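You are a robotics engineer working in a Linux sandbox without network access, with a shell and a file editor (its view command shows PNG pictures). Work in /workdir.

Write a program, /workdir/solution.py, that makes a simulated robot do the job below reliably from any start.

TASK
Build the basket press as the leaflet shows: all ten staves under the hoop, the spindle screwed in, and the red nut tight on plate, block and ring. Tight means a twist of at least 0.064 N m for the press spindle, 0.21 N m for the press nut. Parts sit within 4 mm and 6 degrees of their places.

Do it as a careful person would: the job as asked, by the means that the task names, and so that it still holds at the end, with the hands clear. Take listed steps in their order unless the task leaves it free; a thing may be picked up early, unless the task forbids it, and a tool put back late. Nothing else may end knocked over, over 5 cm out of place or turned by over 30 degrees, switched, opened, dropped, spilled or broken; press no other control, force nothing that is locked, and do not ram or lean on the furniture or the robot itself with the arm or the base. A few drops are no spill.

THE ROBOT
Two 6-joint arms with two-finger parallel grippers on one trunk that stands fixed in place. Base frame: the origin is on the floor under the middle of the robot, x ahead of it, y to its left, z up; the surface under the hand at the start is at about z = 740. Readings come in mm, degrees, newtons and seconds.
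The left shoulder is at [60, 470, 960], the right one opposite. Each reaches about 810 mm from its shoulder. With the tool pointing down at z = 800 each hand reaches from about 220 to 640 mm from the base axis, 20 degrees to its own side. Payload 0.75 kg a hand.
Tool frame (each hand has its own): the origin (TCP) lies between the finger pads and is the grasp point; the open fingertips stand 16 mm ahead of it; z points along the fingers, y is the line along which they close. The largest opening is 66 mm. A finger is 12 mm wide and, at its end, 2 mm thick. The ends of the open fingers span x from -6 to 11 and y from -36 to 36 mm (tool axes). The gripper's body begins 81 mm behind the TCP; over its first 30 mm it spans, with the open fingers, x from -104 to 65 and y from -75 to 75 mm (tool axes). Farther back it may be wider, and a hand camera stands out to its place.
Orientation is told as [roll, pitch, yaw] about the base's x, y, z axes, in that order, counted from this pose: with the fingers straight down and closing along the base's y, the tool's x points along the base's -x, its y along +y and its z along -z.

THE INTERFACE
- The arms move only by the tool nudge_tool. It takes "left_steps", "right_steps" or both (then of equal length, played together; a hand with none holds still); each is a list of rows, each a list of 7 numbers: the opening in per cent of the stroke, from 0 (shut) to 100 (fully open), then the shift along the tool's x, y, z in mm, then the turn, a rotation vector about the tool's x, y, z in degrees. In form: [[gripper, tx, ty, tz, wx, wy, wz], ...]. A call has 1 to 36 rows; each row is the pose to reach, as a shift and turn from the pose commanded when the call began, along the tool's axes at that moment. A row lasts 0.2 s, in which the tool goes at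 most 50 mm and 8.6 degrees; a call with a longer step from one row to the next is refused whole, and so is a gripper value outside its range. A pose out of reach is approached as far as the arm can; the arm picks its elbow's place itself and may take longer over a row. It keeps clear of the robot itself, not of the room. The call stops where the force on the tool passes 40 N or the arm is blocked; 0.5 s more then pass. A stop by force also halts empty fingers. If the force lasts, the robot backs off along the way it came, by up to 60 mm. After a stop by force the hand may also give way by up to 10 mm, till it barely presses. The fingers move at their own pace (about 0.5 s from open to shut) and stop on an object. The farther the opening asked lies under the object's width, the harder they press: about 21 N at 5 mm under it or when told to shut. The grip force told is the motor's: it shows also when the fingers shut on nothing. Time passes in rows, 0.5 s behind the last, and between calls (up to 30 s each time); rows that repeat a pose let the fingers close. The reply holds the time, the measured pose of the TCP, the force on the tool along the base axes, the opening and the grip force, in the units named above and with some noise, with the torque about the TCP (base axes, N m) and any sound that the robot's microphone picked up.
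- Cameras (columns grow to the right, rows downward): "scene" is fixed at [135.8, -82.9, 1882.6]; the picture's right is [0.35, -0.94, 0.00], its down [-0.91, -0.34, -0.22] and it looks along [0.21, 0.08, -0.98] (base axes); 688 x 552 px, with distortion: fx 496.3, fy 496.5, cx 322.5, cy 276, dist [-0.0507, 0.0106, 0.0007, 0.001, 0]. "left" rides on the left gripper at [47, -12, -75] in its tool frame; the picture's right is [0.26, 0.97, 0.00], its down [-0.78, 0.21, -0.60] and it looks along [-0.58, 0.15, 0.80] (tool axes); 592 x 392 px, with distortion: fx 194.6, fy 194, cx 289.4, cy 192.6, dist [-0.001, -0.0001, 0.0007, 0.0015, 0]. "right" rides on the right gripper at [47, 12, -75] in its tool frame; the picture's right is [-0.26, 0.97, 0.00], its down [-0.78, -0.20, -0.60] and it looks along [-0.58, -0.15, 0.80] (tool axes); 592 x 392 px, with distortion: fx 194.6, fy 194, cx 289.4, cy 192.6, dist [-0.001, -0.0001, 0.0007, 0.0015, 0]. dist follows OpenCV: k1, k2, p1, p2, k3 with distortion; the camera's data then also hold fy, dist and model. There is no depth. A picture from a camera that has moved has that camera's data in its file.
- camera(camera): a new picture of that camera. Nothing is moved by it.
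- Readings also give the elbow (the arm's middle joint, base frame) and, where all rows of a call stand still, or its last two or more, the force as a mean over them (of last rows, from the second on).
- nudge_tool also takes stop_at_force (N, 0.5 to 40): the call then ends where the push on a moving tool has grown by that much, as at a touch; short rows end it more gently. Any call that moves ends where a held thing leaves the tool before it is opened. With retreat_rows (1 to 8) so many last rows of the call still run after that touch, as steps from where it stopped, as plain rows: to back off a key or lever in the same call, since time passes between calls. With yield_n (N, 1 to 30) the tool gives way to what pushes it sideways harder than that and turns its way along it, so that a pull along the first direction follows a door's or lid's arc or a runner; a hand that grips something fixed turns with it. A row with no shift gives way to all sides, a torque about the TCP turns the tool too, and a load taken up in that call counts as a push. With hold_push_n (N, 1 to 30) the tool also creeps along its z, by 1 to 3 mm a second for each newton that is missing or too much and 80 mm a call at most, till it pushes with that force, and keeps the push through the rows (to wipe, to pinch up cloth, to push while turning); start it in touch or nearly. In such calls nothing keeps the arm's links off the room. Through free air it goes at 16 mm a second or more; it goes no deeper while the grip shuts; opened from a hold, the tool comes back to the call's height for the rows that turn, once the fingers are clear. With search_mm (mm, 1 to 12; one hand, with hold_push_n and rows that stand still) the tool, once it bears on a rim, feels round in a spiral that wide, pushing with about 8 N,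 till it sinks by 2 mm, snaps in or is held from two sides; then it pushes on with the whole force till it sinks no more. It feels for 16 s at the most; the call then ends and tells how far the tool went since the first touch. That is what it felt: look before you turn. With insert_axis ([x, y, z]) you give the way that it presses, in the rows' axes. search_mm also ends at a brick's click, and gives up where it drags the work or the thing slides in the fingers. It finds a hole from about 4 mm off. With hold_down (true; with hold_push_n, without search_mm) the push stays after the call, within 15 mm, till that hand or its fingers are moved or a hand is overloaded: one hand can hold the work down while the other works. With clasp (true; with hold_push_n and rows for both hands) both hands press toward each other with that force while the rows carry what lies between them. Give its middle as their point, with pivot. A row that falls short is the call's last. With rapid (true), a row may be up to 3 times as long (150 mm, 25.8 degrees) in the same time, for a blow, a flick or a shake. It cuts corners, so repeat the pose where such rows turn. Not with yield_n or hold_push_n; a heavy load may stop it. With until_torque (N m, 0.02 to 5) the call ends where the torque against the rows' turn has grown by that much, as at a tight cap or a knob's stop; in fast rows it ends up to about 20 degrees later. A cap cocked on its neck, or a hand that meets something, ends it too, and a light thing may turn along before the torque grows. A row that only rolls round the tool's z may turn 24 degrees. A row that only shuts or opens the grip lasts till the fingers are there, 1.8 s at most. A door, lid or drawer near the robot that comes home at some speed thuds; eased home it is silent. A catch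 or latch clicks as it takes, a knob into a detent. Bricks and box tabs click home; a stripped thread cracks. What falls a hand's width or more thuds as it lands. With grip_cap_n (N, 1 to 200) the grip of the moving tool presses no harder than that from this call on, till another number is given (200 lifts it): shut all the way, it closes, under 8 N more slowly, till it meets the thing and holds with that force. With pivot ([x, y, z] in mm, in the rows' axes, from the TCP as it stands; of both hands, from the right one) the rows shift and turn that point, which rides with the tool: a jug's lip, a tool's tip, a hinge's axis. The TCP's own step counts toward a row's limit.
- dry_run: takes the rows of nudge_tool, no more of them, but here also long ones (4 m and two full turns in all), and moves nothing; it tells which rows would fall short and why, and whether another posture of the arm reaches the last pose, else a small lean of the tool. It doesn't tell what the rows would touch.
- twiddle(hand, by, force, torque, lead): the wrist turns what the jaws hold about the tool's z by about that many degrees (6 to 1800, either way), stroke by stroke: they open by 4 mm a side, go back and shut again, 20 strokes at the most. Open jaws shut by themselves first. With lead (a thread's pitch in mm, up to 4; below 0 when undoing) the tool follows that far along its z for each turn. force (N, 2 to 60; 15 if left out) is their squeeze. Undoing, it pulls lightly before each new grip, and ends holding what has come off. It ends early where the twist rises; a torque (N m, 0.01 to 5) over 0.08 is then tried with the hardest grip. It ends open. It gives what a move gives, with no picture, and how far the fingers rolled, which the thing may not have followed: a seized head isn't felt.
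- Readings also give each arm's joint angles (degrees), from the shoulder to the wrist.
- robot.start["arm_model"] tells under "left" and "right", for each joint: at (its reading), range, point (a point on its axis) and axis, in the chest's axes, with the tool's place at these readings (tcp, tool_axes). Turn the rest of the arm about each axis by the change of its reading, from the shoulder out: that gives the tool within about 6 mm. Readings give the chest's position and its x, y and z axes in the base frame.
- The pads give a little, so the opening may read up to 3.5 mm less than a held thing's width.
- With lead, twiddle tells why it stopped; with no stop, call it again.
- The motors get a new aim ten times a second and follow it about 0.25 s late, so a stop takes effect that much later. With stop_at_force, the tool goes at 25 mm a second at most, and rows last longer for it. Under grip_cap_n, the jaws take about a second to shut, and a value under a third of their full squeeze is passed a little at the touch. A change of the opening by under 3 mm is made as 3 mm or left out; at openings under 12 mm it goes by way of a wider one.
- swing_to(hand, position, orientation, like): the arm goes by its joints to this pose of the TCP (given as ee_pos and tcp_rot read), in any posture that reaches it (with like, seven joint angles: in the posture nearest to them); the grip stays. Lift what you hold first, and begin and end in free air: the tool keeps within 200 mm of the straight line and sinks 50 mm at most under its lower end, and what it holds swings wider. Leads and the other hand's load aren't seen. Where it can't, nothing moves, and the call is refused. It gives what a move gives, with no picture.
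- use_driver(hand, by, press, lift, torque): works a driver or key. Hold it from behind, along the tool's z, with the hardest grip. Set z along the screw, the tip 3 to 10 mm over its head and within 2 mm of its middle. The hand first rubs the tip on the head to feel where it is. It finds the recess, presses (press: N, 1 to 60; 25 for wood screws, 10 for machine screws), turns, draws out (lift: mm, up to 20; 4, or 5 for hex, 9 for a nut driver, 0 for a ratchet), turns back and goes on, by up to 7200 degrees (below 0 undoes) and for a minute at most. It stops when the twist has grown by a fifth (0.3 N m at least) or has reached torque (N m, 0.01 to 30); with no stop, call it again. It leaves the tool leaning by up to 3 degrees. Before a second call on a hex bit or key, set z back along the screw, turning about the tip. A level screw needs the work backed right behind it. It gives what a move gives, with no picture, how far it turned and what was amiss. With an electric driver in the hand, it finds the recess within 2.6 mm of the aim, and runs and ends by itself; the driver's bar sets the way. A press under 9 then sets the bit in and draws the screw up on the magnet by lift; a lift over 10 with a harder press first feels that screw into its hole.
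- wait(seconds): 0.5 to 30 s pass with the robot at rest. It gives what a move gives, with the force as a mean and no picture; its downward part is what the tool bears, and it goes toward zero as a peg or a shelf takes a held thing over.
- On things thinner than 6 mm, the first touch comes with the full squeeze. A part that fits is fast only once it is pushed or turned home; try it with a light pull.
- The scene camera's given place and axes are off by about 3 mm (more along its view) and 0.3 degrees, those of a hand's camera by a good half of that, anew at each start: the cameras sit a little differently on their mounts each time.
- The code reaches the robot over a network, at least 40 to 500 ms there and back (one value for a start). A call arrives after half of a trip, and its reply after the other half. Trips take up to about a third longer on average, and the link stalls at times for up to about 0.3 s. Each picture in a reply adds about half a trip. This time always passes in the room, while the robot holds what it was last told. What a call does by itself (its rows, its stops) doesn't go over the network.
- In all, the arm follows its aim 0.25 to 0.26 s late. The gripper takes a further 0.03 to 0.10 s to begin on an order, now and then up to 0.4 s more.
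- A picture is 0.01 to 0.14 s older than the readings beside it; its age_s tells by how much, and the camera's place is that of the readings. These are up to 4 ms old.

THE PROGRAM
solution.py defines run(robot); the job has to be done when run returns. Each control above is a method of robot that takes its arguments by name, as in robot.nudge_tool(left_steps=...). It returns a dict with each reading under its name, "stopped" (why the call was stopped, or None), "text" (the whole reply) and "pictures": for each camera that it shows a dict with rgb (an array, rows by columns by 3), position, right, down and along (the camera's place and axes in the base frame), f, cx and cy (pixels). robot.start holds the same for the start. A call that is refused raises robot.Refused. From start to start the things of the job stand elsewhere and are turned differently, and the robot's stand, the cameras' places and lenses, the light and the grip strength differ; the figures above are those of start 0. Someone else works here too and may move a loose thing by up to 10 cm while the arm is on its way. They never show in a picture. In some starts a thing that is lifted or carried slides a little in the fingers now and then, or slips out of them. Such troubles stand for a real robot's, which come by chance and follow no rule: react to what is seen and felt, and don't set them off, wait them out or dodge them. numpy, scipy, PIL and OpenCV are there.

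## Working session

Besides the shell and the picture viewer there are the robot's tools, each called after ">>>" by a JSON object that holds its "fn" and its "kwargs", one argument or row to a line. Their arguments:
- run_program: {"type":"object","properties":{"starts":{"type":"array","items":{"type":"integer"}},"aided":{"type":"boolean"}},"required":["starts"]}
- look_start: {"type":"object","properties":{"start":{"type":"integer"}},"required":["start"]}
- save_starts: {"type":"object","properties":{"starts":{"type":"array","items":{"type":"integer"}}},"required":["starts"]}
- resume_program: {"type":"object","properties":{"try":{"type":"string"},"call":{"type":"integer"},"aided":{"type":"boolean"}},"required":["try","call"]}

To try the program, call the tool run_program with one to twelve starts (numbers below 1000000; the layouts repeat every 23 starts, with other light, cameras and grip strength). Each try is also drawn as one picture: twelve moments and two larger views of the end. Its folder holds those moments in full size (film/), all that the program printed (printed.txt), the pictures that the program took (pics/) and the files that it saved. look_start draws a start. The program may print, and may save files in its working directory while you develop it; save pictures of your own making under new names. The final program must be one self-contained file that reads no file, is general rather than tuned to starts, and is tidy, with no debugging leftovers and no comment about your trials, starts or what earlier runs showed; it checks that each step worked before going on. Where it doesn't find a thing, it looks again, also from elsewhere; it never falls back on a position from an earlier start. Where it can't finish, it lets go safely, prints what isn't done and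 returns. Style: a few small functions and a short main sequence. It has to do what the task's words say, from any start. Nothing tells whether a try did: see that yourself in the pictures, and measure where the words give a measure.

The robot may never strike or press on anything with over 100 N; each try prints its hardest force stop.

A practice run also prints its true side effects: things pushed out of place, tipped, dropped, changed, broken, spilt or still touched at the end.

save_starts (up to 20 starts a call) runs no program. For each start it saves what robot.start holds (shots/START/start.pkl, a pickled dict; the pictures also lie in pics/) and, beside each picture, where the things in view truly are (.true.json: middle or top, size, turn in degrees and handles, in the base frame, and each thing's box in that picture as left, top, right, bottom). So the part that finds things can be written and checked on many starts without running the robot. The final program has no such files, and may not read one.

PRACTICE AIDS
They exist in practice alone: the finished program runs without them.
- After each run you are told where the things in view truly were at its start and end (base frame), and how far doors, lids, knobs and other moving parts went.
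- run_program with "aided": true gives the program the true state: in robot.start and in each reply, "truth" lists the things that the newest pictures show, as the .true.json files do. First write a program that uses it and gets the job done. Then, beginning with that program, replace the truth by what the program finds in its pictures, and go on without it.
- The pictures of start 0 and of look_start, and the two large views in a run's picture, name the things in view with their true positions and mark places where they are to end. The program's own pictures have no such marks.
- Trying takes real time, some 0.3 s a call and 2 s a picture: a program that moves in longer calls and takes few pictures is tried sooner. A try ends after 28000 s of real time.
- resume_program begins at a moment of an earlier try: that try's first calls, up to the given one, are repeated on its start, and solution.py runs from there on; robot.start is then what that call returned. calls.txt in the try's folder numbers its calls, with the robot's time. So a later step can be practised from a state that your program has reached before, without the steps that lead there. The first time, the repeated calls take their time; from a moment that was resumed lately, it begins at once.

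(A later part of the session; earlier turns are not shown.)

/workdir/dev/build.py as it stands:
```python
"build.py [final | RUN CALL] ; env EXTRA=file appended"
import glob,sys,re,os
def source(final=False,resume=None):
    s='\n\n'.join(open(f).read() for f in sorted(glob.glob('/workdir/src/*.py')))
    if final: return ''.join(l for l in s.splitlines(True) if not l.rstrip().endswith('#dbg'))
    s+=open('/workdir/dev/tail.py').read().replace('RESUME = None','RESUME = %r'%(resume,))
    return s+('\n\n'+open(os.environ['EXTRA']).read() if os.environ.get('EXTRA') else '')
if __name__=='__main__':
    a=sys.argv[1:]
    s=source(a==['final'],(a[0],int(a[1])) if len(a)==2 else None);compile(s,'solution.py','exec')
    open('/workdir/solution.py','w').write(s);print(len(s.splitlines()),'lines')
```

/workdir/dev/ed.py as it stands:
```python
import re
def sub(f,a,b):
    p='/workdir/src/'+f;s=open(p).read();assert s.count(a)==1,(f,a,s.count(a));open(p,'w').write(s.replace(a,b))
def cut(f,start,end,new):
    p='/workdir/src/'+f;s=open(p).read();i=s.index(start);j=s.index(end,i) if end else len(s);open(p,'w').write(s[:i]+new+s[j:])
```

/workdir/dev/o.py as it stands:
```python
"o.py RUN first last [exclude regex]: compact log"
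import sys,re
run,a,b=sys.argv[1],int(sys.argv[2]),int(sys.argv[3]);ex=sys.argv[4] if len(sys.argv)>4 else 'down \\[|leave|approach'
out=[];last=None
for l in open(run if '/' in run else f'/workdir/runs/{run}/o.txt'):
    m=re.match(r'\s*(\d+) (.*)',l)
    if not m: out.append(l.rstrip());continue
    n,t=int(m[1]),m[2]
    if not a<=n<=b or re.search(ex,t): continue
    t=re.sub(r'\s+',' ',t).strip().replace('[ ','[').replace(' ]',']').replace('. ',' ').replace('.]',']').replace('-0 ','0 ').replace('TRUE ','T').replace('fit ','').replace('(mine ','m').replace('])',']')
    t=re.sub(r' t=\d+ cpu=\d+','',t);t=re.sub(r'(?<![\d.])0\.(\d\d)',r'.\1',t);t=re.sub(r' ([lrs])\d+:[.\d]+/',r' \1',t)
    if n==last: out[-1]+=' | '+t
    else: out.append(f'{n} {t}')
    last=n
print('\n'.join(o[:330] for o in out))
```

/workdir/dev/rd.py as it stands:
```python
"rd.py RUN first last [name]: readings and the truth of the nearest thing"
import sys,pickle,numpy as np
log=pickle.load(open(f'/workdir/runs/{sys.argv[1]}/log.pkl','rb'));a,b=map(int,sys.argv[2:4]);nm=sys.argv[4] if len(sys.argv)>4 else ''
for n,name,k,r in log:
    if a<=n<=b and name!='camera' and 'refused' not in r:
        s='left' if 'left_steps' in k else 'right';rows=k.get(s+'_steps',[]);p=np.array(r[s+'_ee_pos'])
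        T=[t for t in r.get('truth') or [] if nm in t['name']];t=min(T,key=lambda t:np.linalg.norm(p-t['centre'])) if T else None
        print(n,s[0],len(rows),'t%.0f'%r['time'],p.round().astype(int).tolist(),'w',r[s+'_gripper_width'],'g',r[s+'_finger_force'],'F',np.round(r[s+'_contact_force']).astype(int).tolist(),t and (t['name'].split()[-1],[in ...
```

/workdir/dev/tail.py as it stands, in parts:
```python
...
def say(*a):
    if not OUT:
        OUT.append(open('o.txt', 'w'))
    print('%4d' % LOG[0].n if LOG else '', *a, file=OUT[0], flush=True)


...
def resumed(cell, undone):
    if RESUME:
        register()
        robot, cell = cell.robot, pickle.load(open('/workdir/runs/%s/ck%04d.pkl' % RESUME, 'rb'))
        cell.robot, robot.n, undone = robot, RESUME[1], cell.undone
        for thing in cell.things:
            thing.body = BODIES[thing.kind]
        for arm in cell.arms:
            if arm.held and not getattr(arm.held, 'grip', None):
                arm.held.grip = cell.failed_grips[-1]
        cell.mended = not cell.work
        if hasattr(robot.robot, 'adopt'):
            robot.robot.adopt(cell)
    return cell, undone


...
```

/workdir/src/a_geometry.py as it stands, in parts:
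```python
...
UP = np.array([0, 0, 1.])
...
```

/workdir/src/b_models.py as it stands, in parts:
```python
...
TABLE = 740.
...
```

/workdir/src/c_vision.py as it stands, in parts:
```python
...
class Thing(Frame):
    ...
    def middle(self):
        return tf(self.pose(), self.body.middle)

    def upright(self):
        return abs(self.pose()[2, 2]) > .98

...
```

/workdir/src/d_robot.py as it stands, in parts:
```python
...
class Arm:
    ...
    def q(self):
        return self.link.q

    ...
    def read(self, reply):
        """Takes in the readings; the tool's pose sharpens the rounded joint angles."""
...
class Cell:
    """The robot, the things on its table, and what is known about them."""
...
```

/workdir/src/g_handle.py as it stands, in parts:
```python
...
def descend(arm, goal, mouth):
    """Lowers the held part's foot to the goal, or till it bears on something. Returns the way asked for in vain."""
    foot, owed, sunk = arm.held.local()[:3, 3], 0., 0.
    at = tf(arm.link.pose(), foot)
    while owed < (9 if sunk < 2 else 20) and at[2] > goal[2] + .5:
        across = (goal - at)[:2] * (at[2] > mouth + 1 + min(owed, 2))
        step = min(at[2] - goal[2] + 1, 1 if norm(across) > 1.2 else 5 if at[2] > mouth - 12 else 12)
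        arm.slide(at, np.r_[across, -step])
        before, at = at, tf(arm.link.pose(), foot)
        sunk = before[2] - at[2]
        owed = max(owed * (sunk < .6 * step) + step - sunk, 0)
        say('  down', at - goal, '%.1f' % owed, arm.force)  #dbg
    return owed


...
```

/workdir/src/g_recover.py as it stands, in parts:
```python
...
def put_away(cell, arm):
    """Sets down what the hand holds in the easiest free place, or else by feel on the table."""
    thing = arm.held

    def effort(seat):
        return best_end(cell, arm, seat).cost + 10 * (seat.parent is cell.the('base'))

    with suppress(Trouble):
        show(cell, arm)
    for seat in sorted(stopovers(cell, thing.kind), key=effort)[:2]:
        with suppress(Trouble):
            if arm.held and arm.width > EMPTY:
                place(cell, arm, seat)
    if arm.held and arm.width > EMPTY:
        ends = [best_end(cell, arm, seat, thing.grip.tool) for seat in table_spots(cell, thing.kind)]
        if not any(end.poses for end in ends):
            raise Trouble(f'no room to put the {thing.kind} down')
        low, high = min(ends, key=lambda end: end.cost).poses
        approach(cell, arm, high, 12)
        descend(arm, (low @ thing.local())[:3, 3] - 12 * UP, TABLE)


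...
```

>>> {"fn": "resume_program", "kwargs": {
  "try": "037_start29",
  "call": 881,
  "aided": true
}}

```text
start 29: the program crashed; ended at 1677 s after 0 calls; force stops 0; side effects: bp ring is still touched; picture: runs/038_start29/film.png
truly, at the start (base frame, mm): oak stave middle [578.0, 418.0, 800.0], turned -112.0 degrees; oak stave middle [562.0, 379.0, 800.0], turned -112.0 degrees; oak stave middle [546.0, 340.0, 800.0], turned -112.0 degrees; oak stave middle [531.0, 301.0, 800.0], turned -112.0 degrees; oak stave middle [515.0, 262.0, 800.0], turned -112.0 degrees; oak stave middle [652.0, 389.0, 800.0], turned -112.0 degrees; oak stave middle [636.0, 350.0, 800.0], turned -112.0 degrees; oak stave middle [621.0, 311.0, 800.0], turned -112.0 degrees; oak stave middle [605.0, 272.0, 800.0], turned -112.0 degrees; oak stave middle [589.0, 233.0, 800.0], turned -112.0 degrees; basket hoop middle [363.0, 8.0, 749.0], turned 80.0 degrees; press plate middle [583.0, -101.0, 784.0], turned -105.0 degrees; pressure block middle [434.0, -311.0, 751.0], turned -60.0 degrees; thrust ring middle [526.0, -234.0, 745.0], turned -64.0 degrees; press spindle middle [579.0, -318.0, 819.0], turned -121.0 degrees; press nut middle [412.0, 213.0, 753.0], turned -21.0 degrees
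truly, at the end (base frame, mm): oak stave middle [527.0, 90.0, 832.0], turned 18.0 degrees; oak stave middle [591.0, 68.0, 832.0], turned -53.0 degrees; oak stave middle [563.0, 89.0, 832.0], turned -18.0 degrees; oak stave middle [592.0, 1.0, 832.0], turned -126.0 degrees; oak stave middle [501.0, 67.0, 832.0], turned -126.0 degrees; oak stave middle [603.0, 35.0, 832.0], turned -90.0 degrees; oak stave middle [563.0, -19.0, 832.0], turned -162.0 degrees; oak stave middle [527.0, -19.0, 832.0], turned 162.0 degrees; oak stave middle [498.0, 1.0, 832.0], turned -54.0 degrees; oak stave middle [488.0, 35.0, 832.0], turned -90.0 degrees; basket hoop middle [546.0, 35.0, 876.0], turned 67.0 degrees; press plate middle [545.0, 35.0, 826.0], turned -122.0 degrees; pressure block middle [545.0, 35.0, 881.0], turned 76.0 degrees; thrust ring middle [546.0, 35.0, 932.0], turned 16.0 degrees; press spindle middle [545.0, 35.0, 845.0], turned 147.0 degrees; press nut middle [412.0, 213.0, 753.0], turned -21.0 degrees
Traceback (most recent call last):
  File "solution.py", line 2275, in run
    job(LOG[0])
    ~~~^^^^^^^^
  File "solution.py", line 2154, in run
    cell, undone = resumed(cell, undone)  #dbg
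                   ~~~~~~~^^^^^^^^^^^^^^
  File "solution.py", line 2234, in resumed
    robot.robot.adopt(cell)
    ~~~~~~~~~~~~~~~~~^^^^^^
TypeError: Robot.__getattr__.<locals>.call() takes 0 positional arguments but 1 was given
```

```bash
cd /workdir; python3 - <<'E'
s=open('/workdir/dev/tail.py').read()
s=s.replace("""        if hasattr(robot.robot, 'adopt'):
            robot.robot.adopt(cell)
""","")
open('/workdir/dev/tail.py','w').write(s)
E
python3 dev/build.py 037_start29 881
```

```text
2279 lines
```

>>> {"fn": "resume_program", "kwargs": {
  "try": "037_start29",
  "call": 881,
  "aided": true
}}

```text
start 29: the program ran to its end; ended at 2301 s after 311 calls; force stops 0; side effects: none; picture: runs/039_start29/film.png
truly, at the start (base frame, mm): oak stave middle [578.0, 418.0, 800.0], turned -112.0 degrees; oak stave middle [562.0, 379.0, 800.0], turned -112.0 degrees; oak stave middle [546.0, 340.0, 800.0], turned -112.0 degrees; oak stave middle [531.0, 301.0, 800.0], turned -112.0 degrees; oak stave middle [515.0, 262.0, 800.0], turned -112.0 degrees; oak stave middle [652.0, 389.0, 800.0], turned -112.0 degrees; oak stave middle [636.0, 350.0, 800.0], turned -112.0 degrees; oak stave middle [621.0, 311.0, 800.0], turned -112.0 degrees; oak stave middle [605.0, 272.0, 800.0], turned -112.0 degrees; oak stave middle [589.0, 233.0, 800.0], turned -112.0 degrees; basket hoop middle [363.0, 8.0, 749.0], turned 80.0 degrees; press plate middle [583.0, -101.0, 784.0], turned -105.0 degrees; pressure block middle [434.0, -311.0, 751.0], turned -60.0 degrees; thrust ring middle [526.0, -234.0, 745.0], turned -64.0 degrees; press spindle middle [579.0, -318.0, 819.0], turned -121.0 degrees; press nut middle [412.0, 213.0, 753.0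], turned -21.0 degrees
truly, at the end (base frame, mm): oak stave middle [527.0, 90.0, 832.0], turned 18.0 degrees; oak stave middle [591.0, 68.0, 832.0], turned -53.0 degrees; oak stave middle [563.0, 89.0, 832.0], turned -18.0 degrees; oak stave middle [592.0, 1.0, 832.0], turned -126.0 degrees; oak stave middle [501.0, 67.0, 832.0], turned -126.0 degrees; oak stave middle [603.0, 35.0, 832.0], turned -90.0 degrees; oak stave middle [563.0, -19.0, 832.0], turned -162.0 degrees; oak stave middle [527.0, -19.0, 832.0], turned 162.0 degrees; oak stave middle [498.0, 1.0, 832.0], turned -54.0 degrees; oak stave middle [488.0, 35.0, 832.0], turned -90.0 degrees; basket hoop middle [546.0, 35.0, 876.0], turned 67.0 degrees; press plate middle [545.0, 35.0, 826.0], turned -122.0 degrees; pressure block middle [546.0, 35.0, 881.0], turned 75.0 degrees; thrust ring middle [546.0, 35.0, 897.0], turned -1.0 degrees; press nut middle [545.0, 35.0, 915.0], turned -147.0 degrees; pressure gauge middle [468.0, 520.0, 790.0], turned -90.0 degrees
Trouble with the ring: the ring slipped from the fingers.
The press is built.
```

```bash
cd /workdir; python3 dev/o.py 039_start29 881 1075 'leave|approach' | cut -c1-230 | head -60
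```

```text
881 STEP the ring
886 base 18 .76* r216 l471 | ring 1 .66* .70 r41 | ring 1 .82* l33 | shown [-6.3 0 3.8 -0.6 36.5 1] T[375 -5 836] yaw 59 tilt 2 m[-0.3 3.2 -0.3]
890 down [0.3 1.3 32.2] 0.0 [-1.1 -2.4 1]
891 down [1.2 1.7 30.6] 0.0 [0.5 0.8 0.2]
892 down [-0.2 -0.5 29.4] 0.0 [1.1 1.4 0.9]
893 down [-1.1 -1.9 23.3] 0.0 [-1.9 -1.8 0.6]
894 down [-0.4 -0.8 22.4] 0.1 [-1.9 -2.3 0.8]
895 down [0.6 0.3 17.8] 0.4 [-2.3 -2.7 1.9]
896 down [0.3 0.8 17] 4.6 [-1.8 -1.1 6.9]
897 down [-0.1 1.9 15.7] 8.2 [-2.5 0.4 12.4]
898 down [-0.4 3 13.7] 0.0 [-0.2 5 7.6]
899 down [-0.5 2.9 13.4] 0.7 [1.3 6.4 8]
900 down [-0.3 2.1 13.2] 1.5 [1.7 7.2 7.8]
901 down [0.6 -2.3 12.5] 0.3 [0.5 5.2 8]
902 down [0.7 -1.9 11.7] 0.2 [1.6 2.9 9]
903 down [-0.5 -1.9 8.2] 0.0 [0.1 0.4 12.3]
904 down [-0.5 -2 8.1] 4.9 [-4.9 -0.1 20.4]
905 down [-0.4 -2 7.9] 9.7 [-6.4 -2.2 29.5]
913 base 19 .60* .60 l42
915 base 19 .82* l123
917 base 19 .84* l44
921 base 19 .45* .51 .51 r165
924 base 19 .51* .50 .52 r119
926 base 19 .54* .56 .58 r97
927 guess ring | searched -1.00 None [5000 0 745] [0 0 1] T[357 -257 745] yaw -120 tilt 0 m[4643 257 0]
946 find ring [(.66, [356.0, -256.0], (.44, [550.0, 540.0], (.23, [622.0, -318.0], (.14, [640.0, 86.0]] | plan ring R7/w36/t50/z21/d3 to seat
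949 base 18 .53* .53 .53 r99 | ring 1 .80* r66
951 base 18 .52* .52 .59 r59 | ring 1 .74* r53
955 gripped 34.3 miss [0.2 -0.7 -0.1] [-0.2 0.3 0.3]
958 ring 1 .81* r47 | in hand [0.2 -0.1 -0.4 0 0 -0] T[354 -257 787] yaw -120 tilt 1 m[0.5 5.2 0.1]
959 REPLY nudge_tool stopped in row 4 (right hand): the held thing left the tool; the commanded pose is now the measured one [] | TROUBLE the ring slipped from the fingers
965 base 19 .83* l223
967 base 19 .82* l346
969 base 19 .71* .85* l80
973 base 19 .49* .50 .57* r190
976 base 19 .50* .52 .52 r148
978 base 19 .54* .54 .61 r102
979 guess ring | searched -1.00 None [5000 0 745] [0 0 1] T[356 -260 745] yaw -119 tilt 0 m[4644 260 0]
998 find ring [(.68, [354.0, -258.0], (.42, [550.0, 540.0], (.19, [622.0, -318.0], (.09, [648.0, 80.0]] | plan ring R8/w36/t40/z22/d8 to seat
1001 base 18 .50* .57 .66* r80 | ring 1 .69* .72 r66
1003 ring 1 .76* r58
1007 gripped 34.3 miss [0.6 -0.5 0.8] [0.1 0 0.1]
1010 ring 1 .91* r49 | in hand [0.2 -0.1 1 0 1 0] T[353 -262 787] yaw -119 tilt 2 m[-0.5 5.7 0.5]
1012 base 15 .81* r328 | ring 1 .81* r49
1017 base 15 .80* r349 l223 | ring 1 .76* r49 | ring 1 .44* l11 | align [-0.5 0.2 0.8 0 -0.4 -0] T[543 35 929] yaw 1 tilt 1 m[-1.4 4.9 0.1]
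1019 down [0.3 -0.1 25.2] 2.4 [5.3 5.4 0.2]
1020 down [0.9 0.2 22.1] 1.9 [5 3.7 -0.6]
1021 down [0.8 -0.4 16.5] 0.0 [3.3 4.6 0.7]
1022 down [1 -0.2 12.7] 1.3 [2.8 1.7 0.7]
1023 down [0.9 -0.6 7.3] 0.0 [2.9 1.6 1]
1024 down [1.4 -0.4 2.7] 3.7 [0.3 0.6 0.3]
1025 down [2 -0.4 -0.8] 0.2 [-0.6 -1.9 0.3]
1027 base 15 .77* r371 l217 | ring 1 .79* r42 | ring 1 .60* l10 | height 2.3 owed 0.2 T[545 34 899] yaw 0 tilt 2 m[-1.4 5.7 0.6]
1031 base 15 .81* r339 l230 | guess ring .44* .62* | placed [0 -1.1 0.8 0 0 -0] T[546 34 897] yaw 0 tilt 0 m[-3.1 5.4 1.2] | STEP ['starting the nut'] | plan nut L2/w30/t30/z24/d0 to seat
1037 base 18 .49* .55 .37 l54 | nut 1 .74* l60
1039 nut 1 .84* l75
1046 gripped 29.8 miss [-0.2 0.9 0.9] [0.9 0.3 -0.1]
1050 nut 1 .74* l69 | in hand [-0.9 0.2 1.4 0.4 0.1 -0] T[410 215 794] yaw -21 tilt 2 m[-3.7 3.9 -0.5]
1052 base 16 .77* l279 | nut 1 .76* l69
1057 base 16 .64* .65 l292 r262 | nut 1 .78* l68 | nut 1 .48* r16 | align [-0.9 -0.2 -1.4 -0.1 0 -0.1] T[544 35 935] yaw -122 tilt 1 m[-2.8 5.5 -0.1]
```

```bash
cd /workdir; cat > /tmp/e2.py <<'E'
import sys;sys.path.insert(0,'/workdir/dev')
from ed import *
sub('g_handle.py','    while owed < (9 if sunk < 2 else 20) and at[2] > goal[2] + .5:','    while owed < (9 if sunk < 2 else 20) and at[2] > goal[2] + .5 and arm.force[2] < 20:')
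sub('g_handle.py','owed = max(owed * (sunk < .6 * step) + step - sunk, 0)','owed = max(owed * (sunk < max(.6 * step, 2)) + step - sunk, 0)')
sub('g_recover.py','- 12 * UP, TABLE)','- 12 * UP, TABLE + 20)')
E
python3 /tmp/e2.py; cat > dev/x_slip.py <<'E'
SLIP = {'left': None, 'rng': None, 'done': [], 'P': dict(stave=.3, other=.75)}
_close_on, _nudge = close_on, Cell.nudge


def close_on(arm, grip, name):
    _close_on(arm, grip, name)
    if SLIP['rng'] is None:
        SLIP['rng'] = np.random.default_rng(int(abs(arm.q.sum()) * 1e5))
    rng, SLIP['left'] = SLIP['rng'], None
    if sys._getframe(1).f_code.co_name == 'pick' and arm.cell.work.thing.upright():
        if rng.random() < (SLIP['P']['stave'] if name == 'stave' else SLIP['P'].get(name, SLIP['P']['other']) * (name not in SLIP['done'])):
            SLIP['left'] = int(rng.integers(10, 38))


def nudge(self, side, rows):
    arm = next(a for a in self.arms if a.side == side)
    callers = [f.name for f in traceback.extract_stack()]
    if SLIP['left'] is None or not arm.held or rows[0][0] > 0 or 'lower' in callers:
        return _nudge(self, side, rows)
    if SLIP['left'] >= len(rows):
        SLIP['left'] -= len(rows)
        return _nudge(self, side, rows)
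    k, SLIP['left'] = SLIP['left'], None
    SLIP['done'].append(arm.held.kind)
    rows = (rows + rows[-1:] * 4)[:min(k, 28) + 4]
    rows = rows[:-4] + [[min((arm.width + 7) / .66, 100), *r[1:]] for r in rows[-4:]] + [[0, *rows[-1][1:]]] * 3
    reply = dict(_nudge(self, side, rows), stopped='injected slip')
    say('INJECT', arm.held.kind, arm.held.middle(), arm.width)
    return reply


Cell.nudge = nudge
E
EXTRA=dev/x_slip.py python3 dev/build.py
```

```text
2313 lines
```

>>> {"fn": "run_program", "kwargs": {
  "starts": [36,37,38,40,41,42,43,45],
  "aided": true
}}

```text
start 36: the program ran to its end; ended at 2202 s after 835 calls; force stops 0; side effects: none; picture: runs/040_start36/film.png
truly, at the start (base frame, mm): oak stave middle [544.0, 390.0, 800.0], turned -98.0 degrees; oak stave middle [538.0, 348.0, 800.0], turned -98.0 degrees; oak stave middle [533.0, 306.0, 800.0], turned -98.0 degrees; oak stave middle [527.0, 265.0, 800.0], turned -98.0 degrees; oak stave middle [522.0, 223.0, 800.0], turned -98.0 degrees; oak stave middle [623.0, 379.0, 800.0], turned -98.0 degrees; oak stave middle [618.0, 338.0, 800.0], turned -98.0 degrees; oak stave middle [612.0, 296.0, 800.0], turned -98.0 degrees; oak stave middle [607.0, 254.0, 800.0], turned -98.0 degrees; oak stave middle [601.0, 213.0, 800.0], turned -98.0 degrees; basket hoop middle [396.0, -144.0, 749.0], turned -137.0 degrees; press plate middle [587.0, -142.0, 784.0], turned -71.0 degrees; pressure block middle [730.0, -330.0, 751.0], turned -62.0 degrees; thrust ring middle [409.0, -326.0, 745.0], turned 97.0 degrees; press spindle middle [514.0, -343.0, 819.0], turned -115.0 degrees; press nut middle [402.0, 143.0, 753.0], turned -129.0 degrees
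truly, at the end (base frame, mm): oak stave middle [563.0, 90.0, 832.0], turned 162.0 degrees; oak stave middle [591.0, 68.0, 832.0], turned 127.0 degrees; oak stave middle [527.0, 90.0, 832.0], turned -162.0 degrees; oak stave middle [501.0, 67.0, 832.0], turned -126.0 degrees; oak stave middle [669.0, -51.0, 745.0], turned -14.0 degrees; oak stave middle [562.0, -20.0, 832.0], turned 18.0 degrees; oak stave middle [592.0, 1.0, 832.0], turned -126.0 degrees; oak stave middle [527.0, -20.0, 832.0], turned -18.0 degrees; oak stave middle [487.0, 35.0, 832.0], turned -90.0 degrees; oak stave middle [603.0, 35.0, 832.0], turned -90.0 degrees; basket hoop middle [396.0, -144.0, 749.0], turned -137.0 degrees; press plate middle [587.0, -145.0, 784.0], turned -73.0 degrees; pressure block middle [730.0, -330.0, 751.0], turned -62.0 degrees; thrust ring middle [409.0, -326.0, 745.0], turned 97.0 degrees; press spindle middle [514.0, -343.0, 819.0], turned -115.0 degrees; press nut middle [402.0, 144.0, 753.0], turned -128.0 degrees
Trouble with the first five staves: the stave slipped from the fingers.
Trouble with the first five staves: the stave slipped from the fingers.
Trouble with the first five staves: the stave slipped from the fingers.
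Trouble with the other five staves: the stave slipped from the fingers.
Trouble with the other five staves: the stave slipped from the fingers.
Trouble with the other five staves: neither hand can bring the stave to its place.
Trouble with the other five staves: neither hand can bring the stave to its place.
Trouble with the other five staves: neither hand can bring the stave to its place.
Trouble with the other five staves: neither hand can bring the stave to its place.
Trouble with the other five staves: neither hand can bring the stave to its place.
Trouble with the other five staves: neither hand can bring the stave to its place.
Not done: the other five staves, the hoop, centring the hoop, starting the spindle, screwing the spindle in, the plate, the block, the ring, starting the nut, tightening the nut

start 37: the program ran to its end; ended at 2416 s after 995 calls; force stops 0; side effects: none; picture: runs/040_start37/film.png
truly, at the start (base frame, mm): oak stave middle [537.0, 375.0, 800.0], turned -80.0 degrees; oak stave middle [544.0, 333.0, 800.0], turned -80.0 degrees; oak stave middle [551.0, 292.0, 800.0], turned -80.0 degrees; oak stave middle [559.0, 251.0, 800.0], turned -80.0 degrees; oak stave middle [566.0, 209.0, 800.0], turned -80.0 degrees; oak stave middle [615.0, 389.0, 800.0], turned -80.0 degrees; oak stave middle [623.0, 347.0, 800.0], turned -80.0 degrees; oak stave middle [630.0, 306.0, 800.0], turned -80.0 degrees; oak stave middle [637.0, 264.0, 800.0], turned -80.0 degrees; oak stave middle [645.0, 223.0, 800.0], turned -80.0 degrees; basket hoop middle [514.0, -168.0, 749.0], turned -95.0 degrees; press plate middle [374.0, 71.0, 784.0], turned 126.0 degrees; pressure block middle [712.0, -236.0, 751.0], turned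 -56.0 degrees; thrust ring middle [399.0, -296.0, 745.0], turned -102.0 degrees; press spindle middle [540.0, -315.0, 819.0], turned -118.0 degrees; press nut middle [342.0, 221.0, 753.0], turned 179.0 degrees
truly, at the end (base frame, mm): oak stave middle [591.0, 69.0, 832.0], turned 126.0 degrees; oak stave middle [528.0, 90.0, 832.0], turned 18.0 degrees; oak stave middle [562.0, 88.0, 832.0], turned -18.0 degrees; oak stave middle [501.0, 67.0, 832.0], turned -126.0 degrees; oak stave middle [602.0, 35.0, 832.0], turned -90.0 degrees; oak stave middle [487.0, 35.0, 832.0], turned -90.0 degrees; oak stave middle [563.0, -19.0, 832.0], turned -162.0 degrees; oak stave middle [527.0, -20.0, 832.0], turned -18.0 degrees; oak stave middle [498.0, 1.0, 832.0], turned -54.0 degrees; basket hoop middle [545.0, 34.0, 876.0], turned -10.0 degrees; press plate middle [374.0, 71.0, 784.0], turned 126.0 degrees; pressure block middle [712.0, -236.0, 751.0], turned -56.0 degrees; thrust ring middle [399.0, -296.0, 745.0], turned -102.0 degrees; press spindle middle [252.0, -178.0, 747.0], turned 106.0 degrees; press nut middle [342.0, 221.0, 753.0], turned 179.0 degrees; pressure gauge middle [468.0, 520.0, 790.0], turned -90.0 degrees
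Trouble with finding the parts: not found: nut.
Trouble with the first five staves: the stave slipped from the fingers.
Trouble with the first five staves: the stave slipped from the fingers.
Trouble with starting the spindle: injected slip.
Trouble with starting the spindle: the spindle is not where it was.
Trouble with starting the spindle: the fingers missed the spindle.
Trouble with starting the spindle: the fingers missed the spindle.
Trouble with starting the spindle: the fingers missed the spindle.
Trouble with starting the spindle: the spindle slipped from the fingers.
Not done: starting the spindle, screwing the spindle in, the plate, the block, the ring, starting the nut, tightening the nut

start 38: the program ran to its end; ended at 2589 s after 1226 calls; force stops 0; side effects: none; picture: runs/040_start38/film.png
truly, at the start (base frame, mm): oak stave middle [583.0, 257.0, 800.0], turned -116.0 degrees; oak stave middle [565.0, 219.0, 800.0], turned -116.0 degrees; oak stave middle [546.0, 182.0, 800.0], turned -116.0 degrees; oak stave middle [527.0, 144.0, 800.0], turned -116.0 degrees; oak stave middle [509.0, 106.0, 800.0], turned -116.0 degrees; oak stave middle [655.0, 221.0, 800.0], turned -116.0 degrees; oak stave middle [636.0, 184.0, 800.0], turned -116.0 degrees; oak stave middle [618.0, 146.0, 800.0], turned -116.0 degrees; oak stave middle [599.0, 109.0, 800.0], turned -116.0 degrees; oak stave middle [580.0, 71.0, 800.0], turned -116.0 degrees; basket hoop middle [395.0, -466.0, 749.0], turned -155.0 degrees; press plate middle [372.0, -26.0, 784.0], turned 69.0 degrees; pressure block middle [617.0, -263.0, 751.0], turned -53.0 degrees; thrust ring middle [539.0, -328.0, 745.0], turned -10.0 degrees; press spindle middle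 [589.0, -408.0, 819.0], turned -77.0 degrees; press nut middle [338.0, 134.0, 753.0], turned -27.0 degrees
truly, at the end (base frame, mm): oak stave middle [562.0, -11.0, 832.0], turned 162.0 degrees; oak stave middle [498.0, -31.0, 832.0], turned -126.0 degrees; oak stave middle [589.0, -96.0, 832.0], turned -126.0 degrees; oak stave middle [591.0, -32.0, 832.0], turned -54.0 degrees; oak stave middle [602.0, -65.0, 832.0], turned -90.0 degrees; oak stave middle [527.0, -120.0, 832.0], turned 162.0 degrees; oak stave middle [562.0, -117.0, 832.0], turned 18.0 degrees; oak stave middle [487.0, -65.0, 832.0], turned -90.0 degrees; oak stave middle [501.0, -97.0, 832.0], turned -54.0 degrees; oak stave middle [527.0, -10.0, 832.0], turned -162.0 degrees; basket hoop middle [441.0, -384.0, 749.0], turned -131.0 degrees; press plate middle [372.0, -26.0, 784.0], turned 69.0 degrees; pressure block middle [617.0, -263.0, 751.0], turned -53.0 degrees; thrust ring middle [539.0, -328.0, 745.0], turned -10.0 degrees; press spindle middle [589.0, -408.0, 819.0], turned -77.0 degrees; press nut middle [338.0, 134.0, 753.0], turned -27.0 degrees
Trouble with finding the parts: a move was refused: row 1 steps farther than a row can; nothing moved.
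Trouble with the hoop: the hoop slipped from the fingers.
Trouble with the hoop: not found: hoop.
Trouble with the hoop: not found: hoop.
Trouble with the hoop: not found: hoop.
Trouble with the hoop: not found: hoop.
Trouble with the hoop: not found: hoop.
Not done: the hoop, centring the hoop, starting the spindle, screwing the spindle in, the plate, the block, the ring, starting the nut, tightening the nut

start 40: the program ran to its end; ended at 1482 s after 600 calls; force stops 0; side effects: none; picture: runs/040_start40/film.png
truly, at the start (base frame, mm): oak stave middle [504.0, 369.0, 800.0], turned -71.0 degrees; oak stave middle [518.0, 329.0, 800.0], turned -71.0 degrees; oak stave middle [532.0, 290.0, 800.0], turned -71.0 degrees; oak stave middle [545.0, 250.0, 800.0], turned -71.0 degrees; oak stave middle [559.0, 210.0, 800.0], turned -71.0 degrees; oak stave middle [580.0, 395.0, 800.0], turned -71.0 degrees; oak stave middle [594.0, 355.0, 800.0], turned -71.0 degrees; oak stave middle [607.0, 315.0, 800.0], turned -71.0 degrees; oak stave middle [621.0, 276.0, 800.0], turned -71.0 degrees; oak stave middle [635.0, 236.0, 800.0], turned -71.0 degrees; basket hoop middle [332.0, 24.0, 749.0], turned -152.0 degrees; press plate middle [533.0, -107.0, 784.0], turned -85.0 degrees; pressure block middle [697.0, -230.0, 751.0], turned 161.0 degrees; thrust ring middle [385.0, -218.0, 745.0], turned 172.0 degrees; press spindle middle [593.0, -274.0, 819.0], turned -69.0 degrees; press nut middle [276.0, 287.0, 753.0], turned 157.0 degrees
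truly, at the end (base frame, mm): oak stave middle [603.0, 85.0, 832.0], turned -90.0 degrees; oak stave middle [591.0, 119.0, 832.0], turned 126.0 degrees; oak stave middle [528.0, 140.0, 832.0], turned -162.0 degrees; oak stave middle [563.0, 140.0, 832.0], turned -18.0 degrees; oak stave middle [497.0, 121.0, 832.0], turned -126.0 degrees; oak stave middle [563.0, 31.0, 832.0], turned -161.0 degrees; oak stave middle [499.0, 52.0, 832.0], turned -54.0 degrees; oak stave middle [672.0, 352.0, 745.0], turned 167.0 degrees; oak stave middle [592.0, 51.0, 832.0], turned -126.0 degrees; basket hoop middle [332.0, 24.0, 749.0], turned -152.0 degrees; press plate middle [533.0, -107.0, 784.0], turned -85.0 degrees; pressure block middle [697.0, -230.0, 751.0], turned 161.0 degrees; thrust ring middle [385.0, -218.0, 745.0], turned 172.0 degrees; press spindle middle [593.0, -274.0, 819.0], turned -69.0 degrees; pressure gauge middle [468.0, 570.0, 790.0], turned -90.0 degrees
Trouble with the other five staves: the stave slipped from the fingers.
Trouble with the other five staves: the stave slipped from the fingers.
Trouble with the other five staves: the stave slipped from the fingers.
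Trouble with the other five staves: neither hand can bring the stave to its place.
Trouble with the other five staves: neither hand can bring the stave to its place.
Trouble with the other five staves: neither hand can bring the stave to its place.
Trouble with the other five staves: neither hand can bring the stave to its place.
Trouble with the other five staves: neither hand can bring the stave to its place.
Trouble with the other five staves: neither hand can bring the stave to its place.
Not done: the other five staves, the hoop, centring the hoop, starting the spindle, screwing the spindle in, the plate, the block, the ring, starting the nut, tightening the nut

start 41: the program ran to its end; ended at 2200 s after 768 calls; force stops 0; side effects: none; picture: runs/040_start41/film.png
truly, at the start (base frame, mm): oak stave middle [522.0, 377.0, 800.0], turned -109.0 degrees; oak stave middle [508.0, 338.0, 800.0], turned -109.0 degrees; oak stave middle [494.0, 298.0, 800.0], turned -109.0 degrees; oak stave middle [480.0, 258.0, 800.0], turned -109.0 degrees; oak stave middle [467.0, 219.0, 800.0], turned -109.0 degrees; oak stave middle [597.0, 351.0, 800.0], turned -109.0 degrees; oak stave middle [583.0, 311.0, 800.0], turned -109.0 degrees; oak stave middle [570.0, 272.0, 800.0], turned -109.0 degrees; oak stave middle [556.0, 232.0, 800.0], turned -109.0 degrees; oak stave middle [542.0, 192.0, 800.0], turned -109.0 degrees; basket hoop middle [471.0, -174.0, 749.0], turned -102.0 degrees; press plate middle [628.0, -88.0, 784.0], turned -112.0 degrees; pressure block middle [651.0, -329.0, 751.0], turned -165.0 degrees; thrust ring middle [386.0, -343.0, 745.0], turned -66.0 degrees; press spindle middle [549.0, -338.0, 819.0], turned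 -104.0 degrees; press nut middle [369.0, 7.0, 753.0], turned 180.0 degrees
truly, at the end (base frame, mm): oak stave middle [498.0, 69.0, 832.0], turned -126.0 degrees; oak stave middle [563.0, -20.0, 832.0], turned -162.0 degrees; oak stave middle [592.0, 69.0, 832.0], turned 127.0 degrees; oak stave middle [527.0, 90.0, 832.0], turned -162.0 degrees; oak stave middle [606.0, 35.0, 832.0], turned -90.0 degrees; oak stave middle [585.0, 378.0, 800.0], turned -108.0 degrees; oak stave middle [591.0, 1.0, 832.0], turned -126.0 degrees; oak stave middle [404.0, -19.0, 745.0], turned -28.0 degrees; oak stave middle [513.0, 167.0, 769.0], turned -3.0 degrees; basket hoop middle [471.0, -174.0, 749.0], turned -102.0 degrees; press plate middle [628.0, -88.0, 784.0], turned -112.0 degrees; pressure block middle [651.0, -329.0, 751.0], turned -165.0 degrees; thrust ring middle [386.0, -343.0, 745.0], turned -66.0 degrees; press spindle middle [549.0, -338.0, 819.0], turned -104.0 degrees; press nut middle [369.0, 7.0, 753.0], turned 179.0 degrees; pressure gauge middle [468.0, 520.0, 790.0], turned -90.0 degrees
Trouble with the first five staves: the stave slipped from the fingers.
Trouble with the other five staves: the stave slipped from the fingers.
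Trouble with the other five staves: the fingers missed the stave.
Trouble with the other five staves: the stave slipped from the fingers.
Trouble with the other five staves: neither hand can bring the stave to its place.
Trouble with the other five staves: neither hand can bring the stave to its place.
Trouble with the other five staves: neither hand can bring the stave to its place.
Trouble with the other five staves: neither hand can bring the stave to its place.
Trouble with the other five staves: neither hand can bring the stave to its place.
Trouble with the other five staves: neither hand can bring the stave to its place.
Not done: the other five staves, the hoop, centring the hoop, starting the spindle, screwing the spindle in, the plate, the block, the ring, starting the nut, tightening the nut

start 42: the program ran to its end; ended at 1391 s after 499 calls; force stops 0; side effects: none; picture: runs/040_start42/film.png
truly, at the start (base frame, mm): oak stave middle [468.0, 409.0, 800.0], turned -96.0 degrees; oak stave middle [464.0, 367.0, 800.0], turned -96.0 degrees; oak stave middle [460.0, 326.0, 800.0], turned -96.0 degrees; oak stave middle [456.0, 284.0, 800.0], turned -96.0 degrees; oak stave middle [452.0, 242.0, 800.0], turned -96.0 degrees; oak stave middle [548.0, 401.0, 800.0], turned -96.0 degrees; oak stave middle [544.0, 359.0, 800.0], turned -96.0 degrees; oak stave middle [540.0, 318.0, 800.0], turned -96.0 degrees; oak stave middle [535.0, 276.0, 800.0], turned -96.0 degrees; oak stave middle [531.0, 234.0, 800.0], turned -96.0 degrees; basket hoop middle [369.0, -122.0, 749.0], turned -144.0 degrees; press plate middle [617.0, -148.0, 784.0], turned -70.0 degrees; pressure block middle [584.0, -320.0, 751.0], turned 83.0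 degrees; thrust ring middle [303.0, -288.0, 745.0], turned 79.0 degrees; press spindle middle [449.0, -338.0, 819.0], turned -103.0 degrees; press nut middle [377.0, 52.0, 753.0], turned 19.0 degrees
truly, at the end (base frame, mm): oak stave middle [499.0, 2.0, 832.0], turned 126.0 degrees; oak stave middle [527.0, -19.0, 832.0], turned 162.0 degrees; oak stave middle [563.0, 90.0, 832.0], turned 163.0 degrees; oak stave middle [592.0, 69.0, 832.0], turned 127.0 degrees; oak stave middle [429.0, 97.0, 745.0], turned -41.0 degrees; oak stave middle [498.0, 69.0, 832.0], turned -126.0 degrees; oak stave middle [563.0, -19.0, 832.0], turned 18.0 degrees; oak stave middle [592.0, 2.0, 832.0], turned 54.0 degrees; oak stave middle [527.0, 90.0, 832.0], turned -162.0 degrees; oak stave middle [603.0, 35.0, 832.0], turned -89.0 degrees; basket hoop middle [369.0, -122.0, 749.0], turned -144.0 degrees; press plate middle [617.0, -148.0, 784.0], turned -70.0 degrees; pressure block middle [584.0, -320.0, 751.0], turned 83.0 degrees; thrust ring middle [303.0, -288.0, 745.0], turned 79.0 degrees; press spindle middle [449.0, -338.0, 819.0], turned -103.0 degrees; press nut middle [377.0, 52.0, 753.0], turned 19.0 degrees
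Trouble with the first five staves: the stave slipped from the fingers.
Trouble with the other five staves: neither hand can bring the stave to its place.
Trouble with the other five staves: neither hand can bring the stave to its place.
Trouble with the other five staves: neither hand can bring the stave to its place.
Trouble with the other five staves: neither hand can bring the stave to its place.
Trouble with the other five staves: neither hand can bring the stave to its place.
Trouble with the other five staves: neither hand can bring the stave to its place.
Not done: the other five staves, the hoop, centring the hoop, starting the spindle, screwing the spindle in, the plate, the block, the ring, starting the nut, tightening the nut

start 43: the program ran to its end; ended at 1607 s after 533 calls; force stops 1, the hardest at 44 N; side effects: none; picture: runs/040_start43/film.png
truly, at the start (base frame, mm): oak stave middle [539.0, 429.0, 800.0], turned -112.0 degrees; oak stave middle [523.0, 390.0, 800.0], turned -112.0 degrees; oak stave middle [507.0, 352.0, 800.0], turned -112.0 degrees; oak stave middle [491.0, 313.0, 800.0], turned -112.0 degrees; oak stave middle [475.0, 274.0, 800.0], turned -112.0 degrees; oak stave middle [613.0, 399.0, 800.0], turned -112.0 degrees; oak stave middle [597.0, 360.0, 800.0], turned -112.0 degrees; oak stave middle [581.0, 321.0, 800.0], turned -112.0 degrees; oak stave middle [565.0, 282.0, 800.0], turned -112.0 degrees; oak stave middle [549.0, 243.0, 800.0], turned -112.0 degrees; basket hoop middle [396.0, -4.0, 749.0], turned -178.0 degrees; press plate middle [536.0, -55.0, 784.0], turned -89.0 degrees; pressure block middle [474.0, -302.0, 751.0], turned -20.0 degrees; thrust ring middle [388.0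, -274.0, 745.0], turned 173.0 degrees; press spindle middle [464.0, -188.0, 819.0], turned -85.0 degrees; press nut middle [362.0, 165.0, 753.0], turned -104.0 degrees
truly, at the end (base frame, mm): oak stave middle [591.0, 119.0, 832.0], turned -54.0 degrees; oak stave middle [603.0, 85.0, 832.0], turned -90.0 degrees; oak stave middle [540.0, 365.0, 755.0], turned -34.0 degrees; oak stave middle [506.0, 291.0, 765.0], turned -1.0 degrees; oak stave middle [592.0, 51.0, 832.0], turned -126.0 degrees; oak stave middle [499.0, 118.0, 832.0], turned 54.0 degrees; oak stave middle [466.0, 219.0, 760.0], turned -113.0 degrees; oak stave middle [563.0, 139.0, 832.0], turned -18.0 degrees; oak stave middle [526.0, 143.0, 832.0], turned 18.0 degrees; oak stave middle [529.0, 80.0, 798.0], turned 152.0 degrees; basket hoop middle [396.0, -4.0, 749.0], turned -178.0 degrees; press plate middle [536.0, -55.0, 784.0], turned -89.0 degrees; pressure block middle [474.0, -302.0, 751.0], turned -20.0 degrees; thrust ring middle [388.0, -274.0, 745.0], turned 173.0 degrees; press spindle middle [464.0, -188.0, 819.0], turned -85.0 degrees; press nut middle [362.0, 165.0, 753.0], turned -104.0 degrees
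Trouble with the first five staves: the stave slipped from the fingers.
Trouble with the first five staves: the stave slipped from the fingers.
Trouble with the first five staves: the stave slipped from the fingers.
Trouble with the other five staves: the stave slipped from the fingers.
Trouble with the other five staves: the stave slipped from the fingers.
Trouble with the other five staves: stopped in row 3 (left hand): the force on the tool passed its limit at 44 N (the readings are from after the stop); the commanded pose is now the measured one.
Trouble with the other five staves: neither hand can bring the stave to its place.
Trouble with the other five staves: neither hand can bring the stave to its place.
Trouble with the other five staves: neither hand can bring the stave to its place.
Trouble with the other five staves: neither hand can bring the stave to its place.
Trouble with the other five staves: neither hand can bring the stave to its place.
Trouble with the other five staves: neither hand can bring the stave to its place.
Not done: the other five staves, the hoop, centring the hoop, starting the spindle, screwing the spindle in, the plate, the block, the ring, starting the nut, tightening the nut

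start 45: the program ran to its end; ended at 691 s after 171 calls; force stops 0; side effects: none; picture: runs/040_start45/film.png
truly, at the start (base frame, mm): oak stave middle [519.0, 393.0, 800.0], turned -86.0 degrees; oak stave middle [521.0, 351.0, 800.0], turned -86.0 degrees; oak stave middle [524.0, 309.0, 800.0], turned -86.0 degrees; oak stave middle [527.0, 267.0, 800.0], turned -86.0 degrees; oak stave middle [530.0, 226.0, 800.0], turned -86.0 degrees; oak stave middle [598.0, 398.0, 800.0], turned -86.0 degrees; oak stave middle [601.0, 357.0, 800.0], turned -86.0 degrees; oak stave middle [604.0, 315.0, 800.0], turned -86.0 degrees; oak stave middle [607.0, 273.0, 800.0], turned -86.0 degrees; oak stave middle [609.0, 231.0, 800.0], turned -86.0 degrees; basket hoop middle [466.0, -164.0, 749.0], turned 14.0 degrees; press plate middle [645.0, -46.0, 784.0], turned -180.0 degrees; pressure block middle [320.0, -302.0, 751.0], turned -93.0 degrees; thrust ring middle [533.0, -416.0, 745.0], turned 49.0 degrees; press spindle middle [644.0, -189.0, 819.0], turned -114.0 degrees; press nut middle [401.0, 31.0, 753.0], turned -59.0 degrees
truly, at the end (base frame, mm): oak stave middle [519.0, 393.0, 800.0], turned -86.0 degrees; oak stave middle [521.0, 351.0, 800.0], turned -86.0 degrees; oak stave middle [524.0, 309.0, 800.0], turned -86.0 degrees; oak stave middle [527.0, 267.0, 800.0], turned -86.0 degrees; oak stave middle [530.0, 226.0, 800.0], turned -86.0 degrees; oak stave middle [598.0, 398.0, 800.0], turned -86.0 degrees; oak stave middle [601.0, 357.0, 800.0], turned -86.0 degrees; oak stave middle [604.0, 315.0, 800.0], turned -86.0 degrees; oak stave middle [607.0, 273.0, 800.0], turned -86.0 degrees; oak stave middle [609.0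, 231.0, 800.0], turned -86.0 degrees; basket hoop middle [466.0, -164.0, 749.0], turned 14.0 degrees; press plate middle [645.0, -46.0, 784.0], turned -180.0 degrees; pressure block middle [320.0, -302.0, 751.0], turned -93.0 degrees; thrust ring middle [533.0, -416.0, 745.0], turned 49.0 degrees; press spindle middle [644.0, -189.0, 819.0], turned -114.0 degrees; press nut middle [401.0, 31.0, 753.0], turned -59.0 degrees
Trouble with finding the parts: a move was refused: row 1 steps farther than a row can; nothing moved.
Trouble with finding the parts: a move was refused: row 1 steps farther than a row can; nothing moved.
Trouble with finding the parts: a move was refused: row 1 steps farther than a row can; nothing moved.
Trouble with finding the parts: a move was refused: row 1 steps farther than a row can; nothing moved.
Trouble with finding the parts: a move was refused: row 1 steps farther than a row can; nothing moved.
Trouble with finding the parts: a move was refused: row 1 steps farther than a row can; nothing moved.
Not done: finding the parts, the first five staves, the other five staves, the hoop, centring the hoop, starting the spindle, screwing the spindle in, the plate, the block, the ring, starting the nut, tightening the nut
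```

```bash
cd /workdir; python3 dev/o.py 040_start45 0 75 'xxx' | cut -c1-330 | head -24; echo; python3 dev/o.py 040_start38 0 45 xxx | cut -c1-330 | grep -E "REPLY|REFUSED|TROUBLE|doubt" | head; python3 dev/rd.py 040_start45 28 36 | cut -c1-120
```

```text
0 STEP finding the parts
21 find base [(.74, [538.0, 46.0], (.73, [556.0, 28.0], (.72, [526.0, 24.0], (.72, [562.0, 54.0]] | find leaflet [(.72, [708.0, 48.0], (.72, [710.0, 74.0], (.73, [708.0, 22.0], (.72, [708.0, -4.0]] | find rack [(.66, [558.0, 306.0], (.52, [550.0, 330.0], (.49, [560.0, 266.0], (0.5, [558.0, 354.0]] | find hoop [(0.9, [458.0, -164
23 nut 1 .60* .62 l35 | find holder [(.86, [634.0, -190.0]] | find block [(.74, [312.0, -304.0], (.36, [324.0, -326.0], (.28, [520.0, -412.0], (.31, [718.0, -182.0]] | find ring [(.73, [530.0, -420.0], (.19, [672.0, -104.0], (.32, [616.0, 514.0], (.32, [576.0, 502.0]] | doubt [2.1 2.5 4.1] 67
26 base 19 .47* .45 .51 l297 | calibrated [-71.9 32.6 132.6 133.9 59.1 74.5] [0.6 1.2 0.7 0 -0.2 0] | doubt [2.1 2.5 4] 66
28 REFUSED nudge_tool row 1 steps farther than a row can; nothing moved | TROUBLE a move was refused: row 1 steps farther than a row can; nothing moved | leave left [-138.9 -33.2 25.2]
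49 find base [(.74, [530.0, 26.0], (.75, [552.0, 38.0], (.75, [530.0, 52.0], (.59, [552.0, 12.0]] | find leaflet [(.78, [706.0, 60.0], (.77, [706.0, 34.0], (.77, [706.0, 86.0], (.78, [706.0, 8.0]] | find rack [(.66, [562.0, 310.0], (.66, [544.0, 292.0], (.49, [546.0, 330.0], (.52, [558.0, 352.0]] | find hoop [(.91, [458.0, -168.
51 nut 1 .60* .55 l35 | find holder [(.88, [632.0, -194.0]] | find block [(.75, [310.0, -302.0], (.27, [318.0, -326.0], (.31, [612.0, 508.0], (.17, [656.0, 216.0]] | find ring [(0.7, [524.0, -420.0], (.29, [576.0, 500.0], (.35, [616.0, 514.0], (.38, [548.0, 512.0]] | doubt [1.7 2.2 3.5] 67
54 base 19 .45* .40 .43 l307 | calibrated [-72.4 32 132.6 132.7 59.4 74.9] [0.8 1.5 -0.3 -0.1 -0.1 0.1] | doubt [1.7 2.2 3.5] 66
56 REFUSED nudge_tool row 1 steps farther than a row can; nothing moved | TROUBLE a move was refused: row 1 steps farther than a row can; nothing moved | leave left [0 0 145]

26 block 1 .61* .61 r28 | find ring [(0.7, [538.0, -330.0], (.52, [558.0, 422.0], (.37, [610.0, 428.0], (.48, [476.0, 422.0]] | doubt [2.1 2.7 3.9] 36
29 base 19 .75* l423 | calibrated [-70.2 36.3 119.1 131.2 51.5 76.4] [-3.1 3.8 -0.7 -1 -0.7 -0.1] | doubt [1.7 2.1 2.6] 35
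32 base 19 .79* l523 | calibrated [-26.6 51.6 39.8 -33.8 76.4 67.2] [-3.1 0.1 -1.2 -0.4 -0.7 0] | doubt [1.4 1.6 2] 34
34 base 19 .80* l338 | calibrated [-69.1 29.1 97.4 74.3 41.9 9.7] [0.2 -1.1 0 0.2 -0.3 -0.1] | doubt [1.3 1.5 1.7] 33
37 doubt [1.8 2.4 3.6] 80
39 base 19 .48* .49 .50 r374 | calibrated [10.6 25.4 138.4 135.3 59.1 74.7] [0.8 0.8 -0.7 0 -0.1 0.2] | doubt [1.8 2.4 3.6] 79
40 REFUSED nudge_tool row 1 steps farther than a row can; nothing moved | TROUBLE a move was refused: row 1 steps farther than a row can; nothing moved | leave right [-60.5 -9.7 131.4]
28 l 36 t121 [233, 351, 797] w 65.2 g 0.0 F [4, 1, -2] ('stave', [521, 351, 800], -86, 0) 
29 l 10 t123 [233, 351, 797] w 65.2 g 0.1 F [5, 2, -1] ('stave', [521, 351, 800], -86, 0) 
30 l 29 t130 [264, 402, 1091] w 66.1 g 0.0 F [-1, 0, -2] ('stave', [519, 393, 800], -86, 0) 
32 l 10 t133 [350, 368, 985] w 66.1 g 0.2 F [-1, 0, 2] ('stave', [519, 393, 800], -86, 0) 
34 l 6 t136 [446, 367, 983] w 66.1 g 0.1 F [-1, 0, 1] ('stave', [521, 351, 800], -86, 0) 
36 l 21 t141 [450, 105, 987] w 66.1 g 0.1 F [-4, 3, -1] ('stave', [530, 226, 800], -86, 0) 
```

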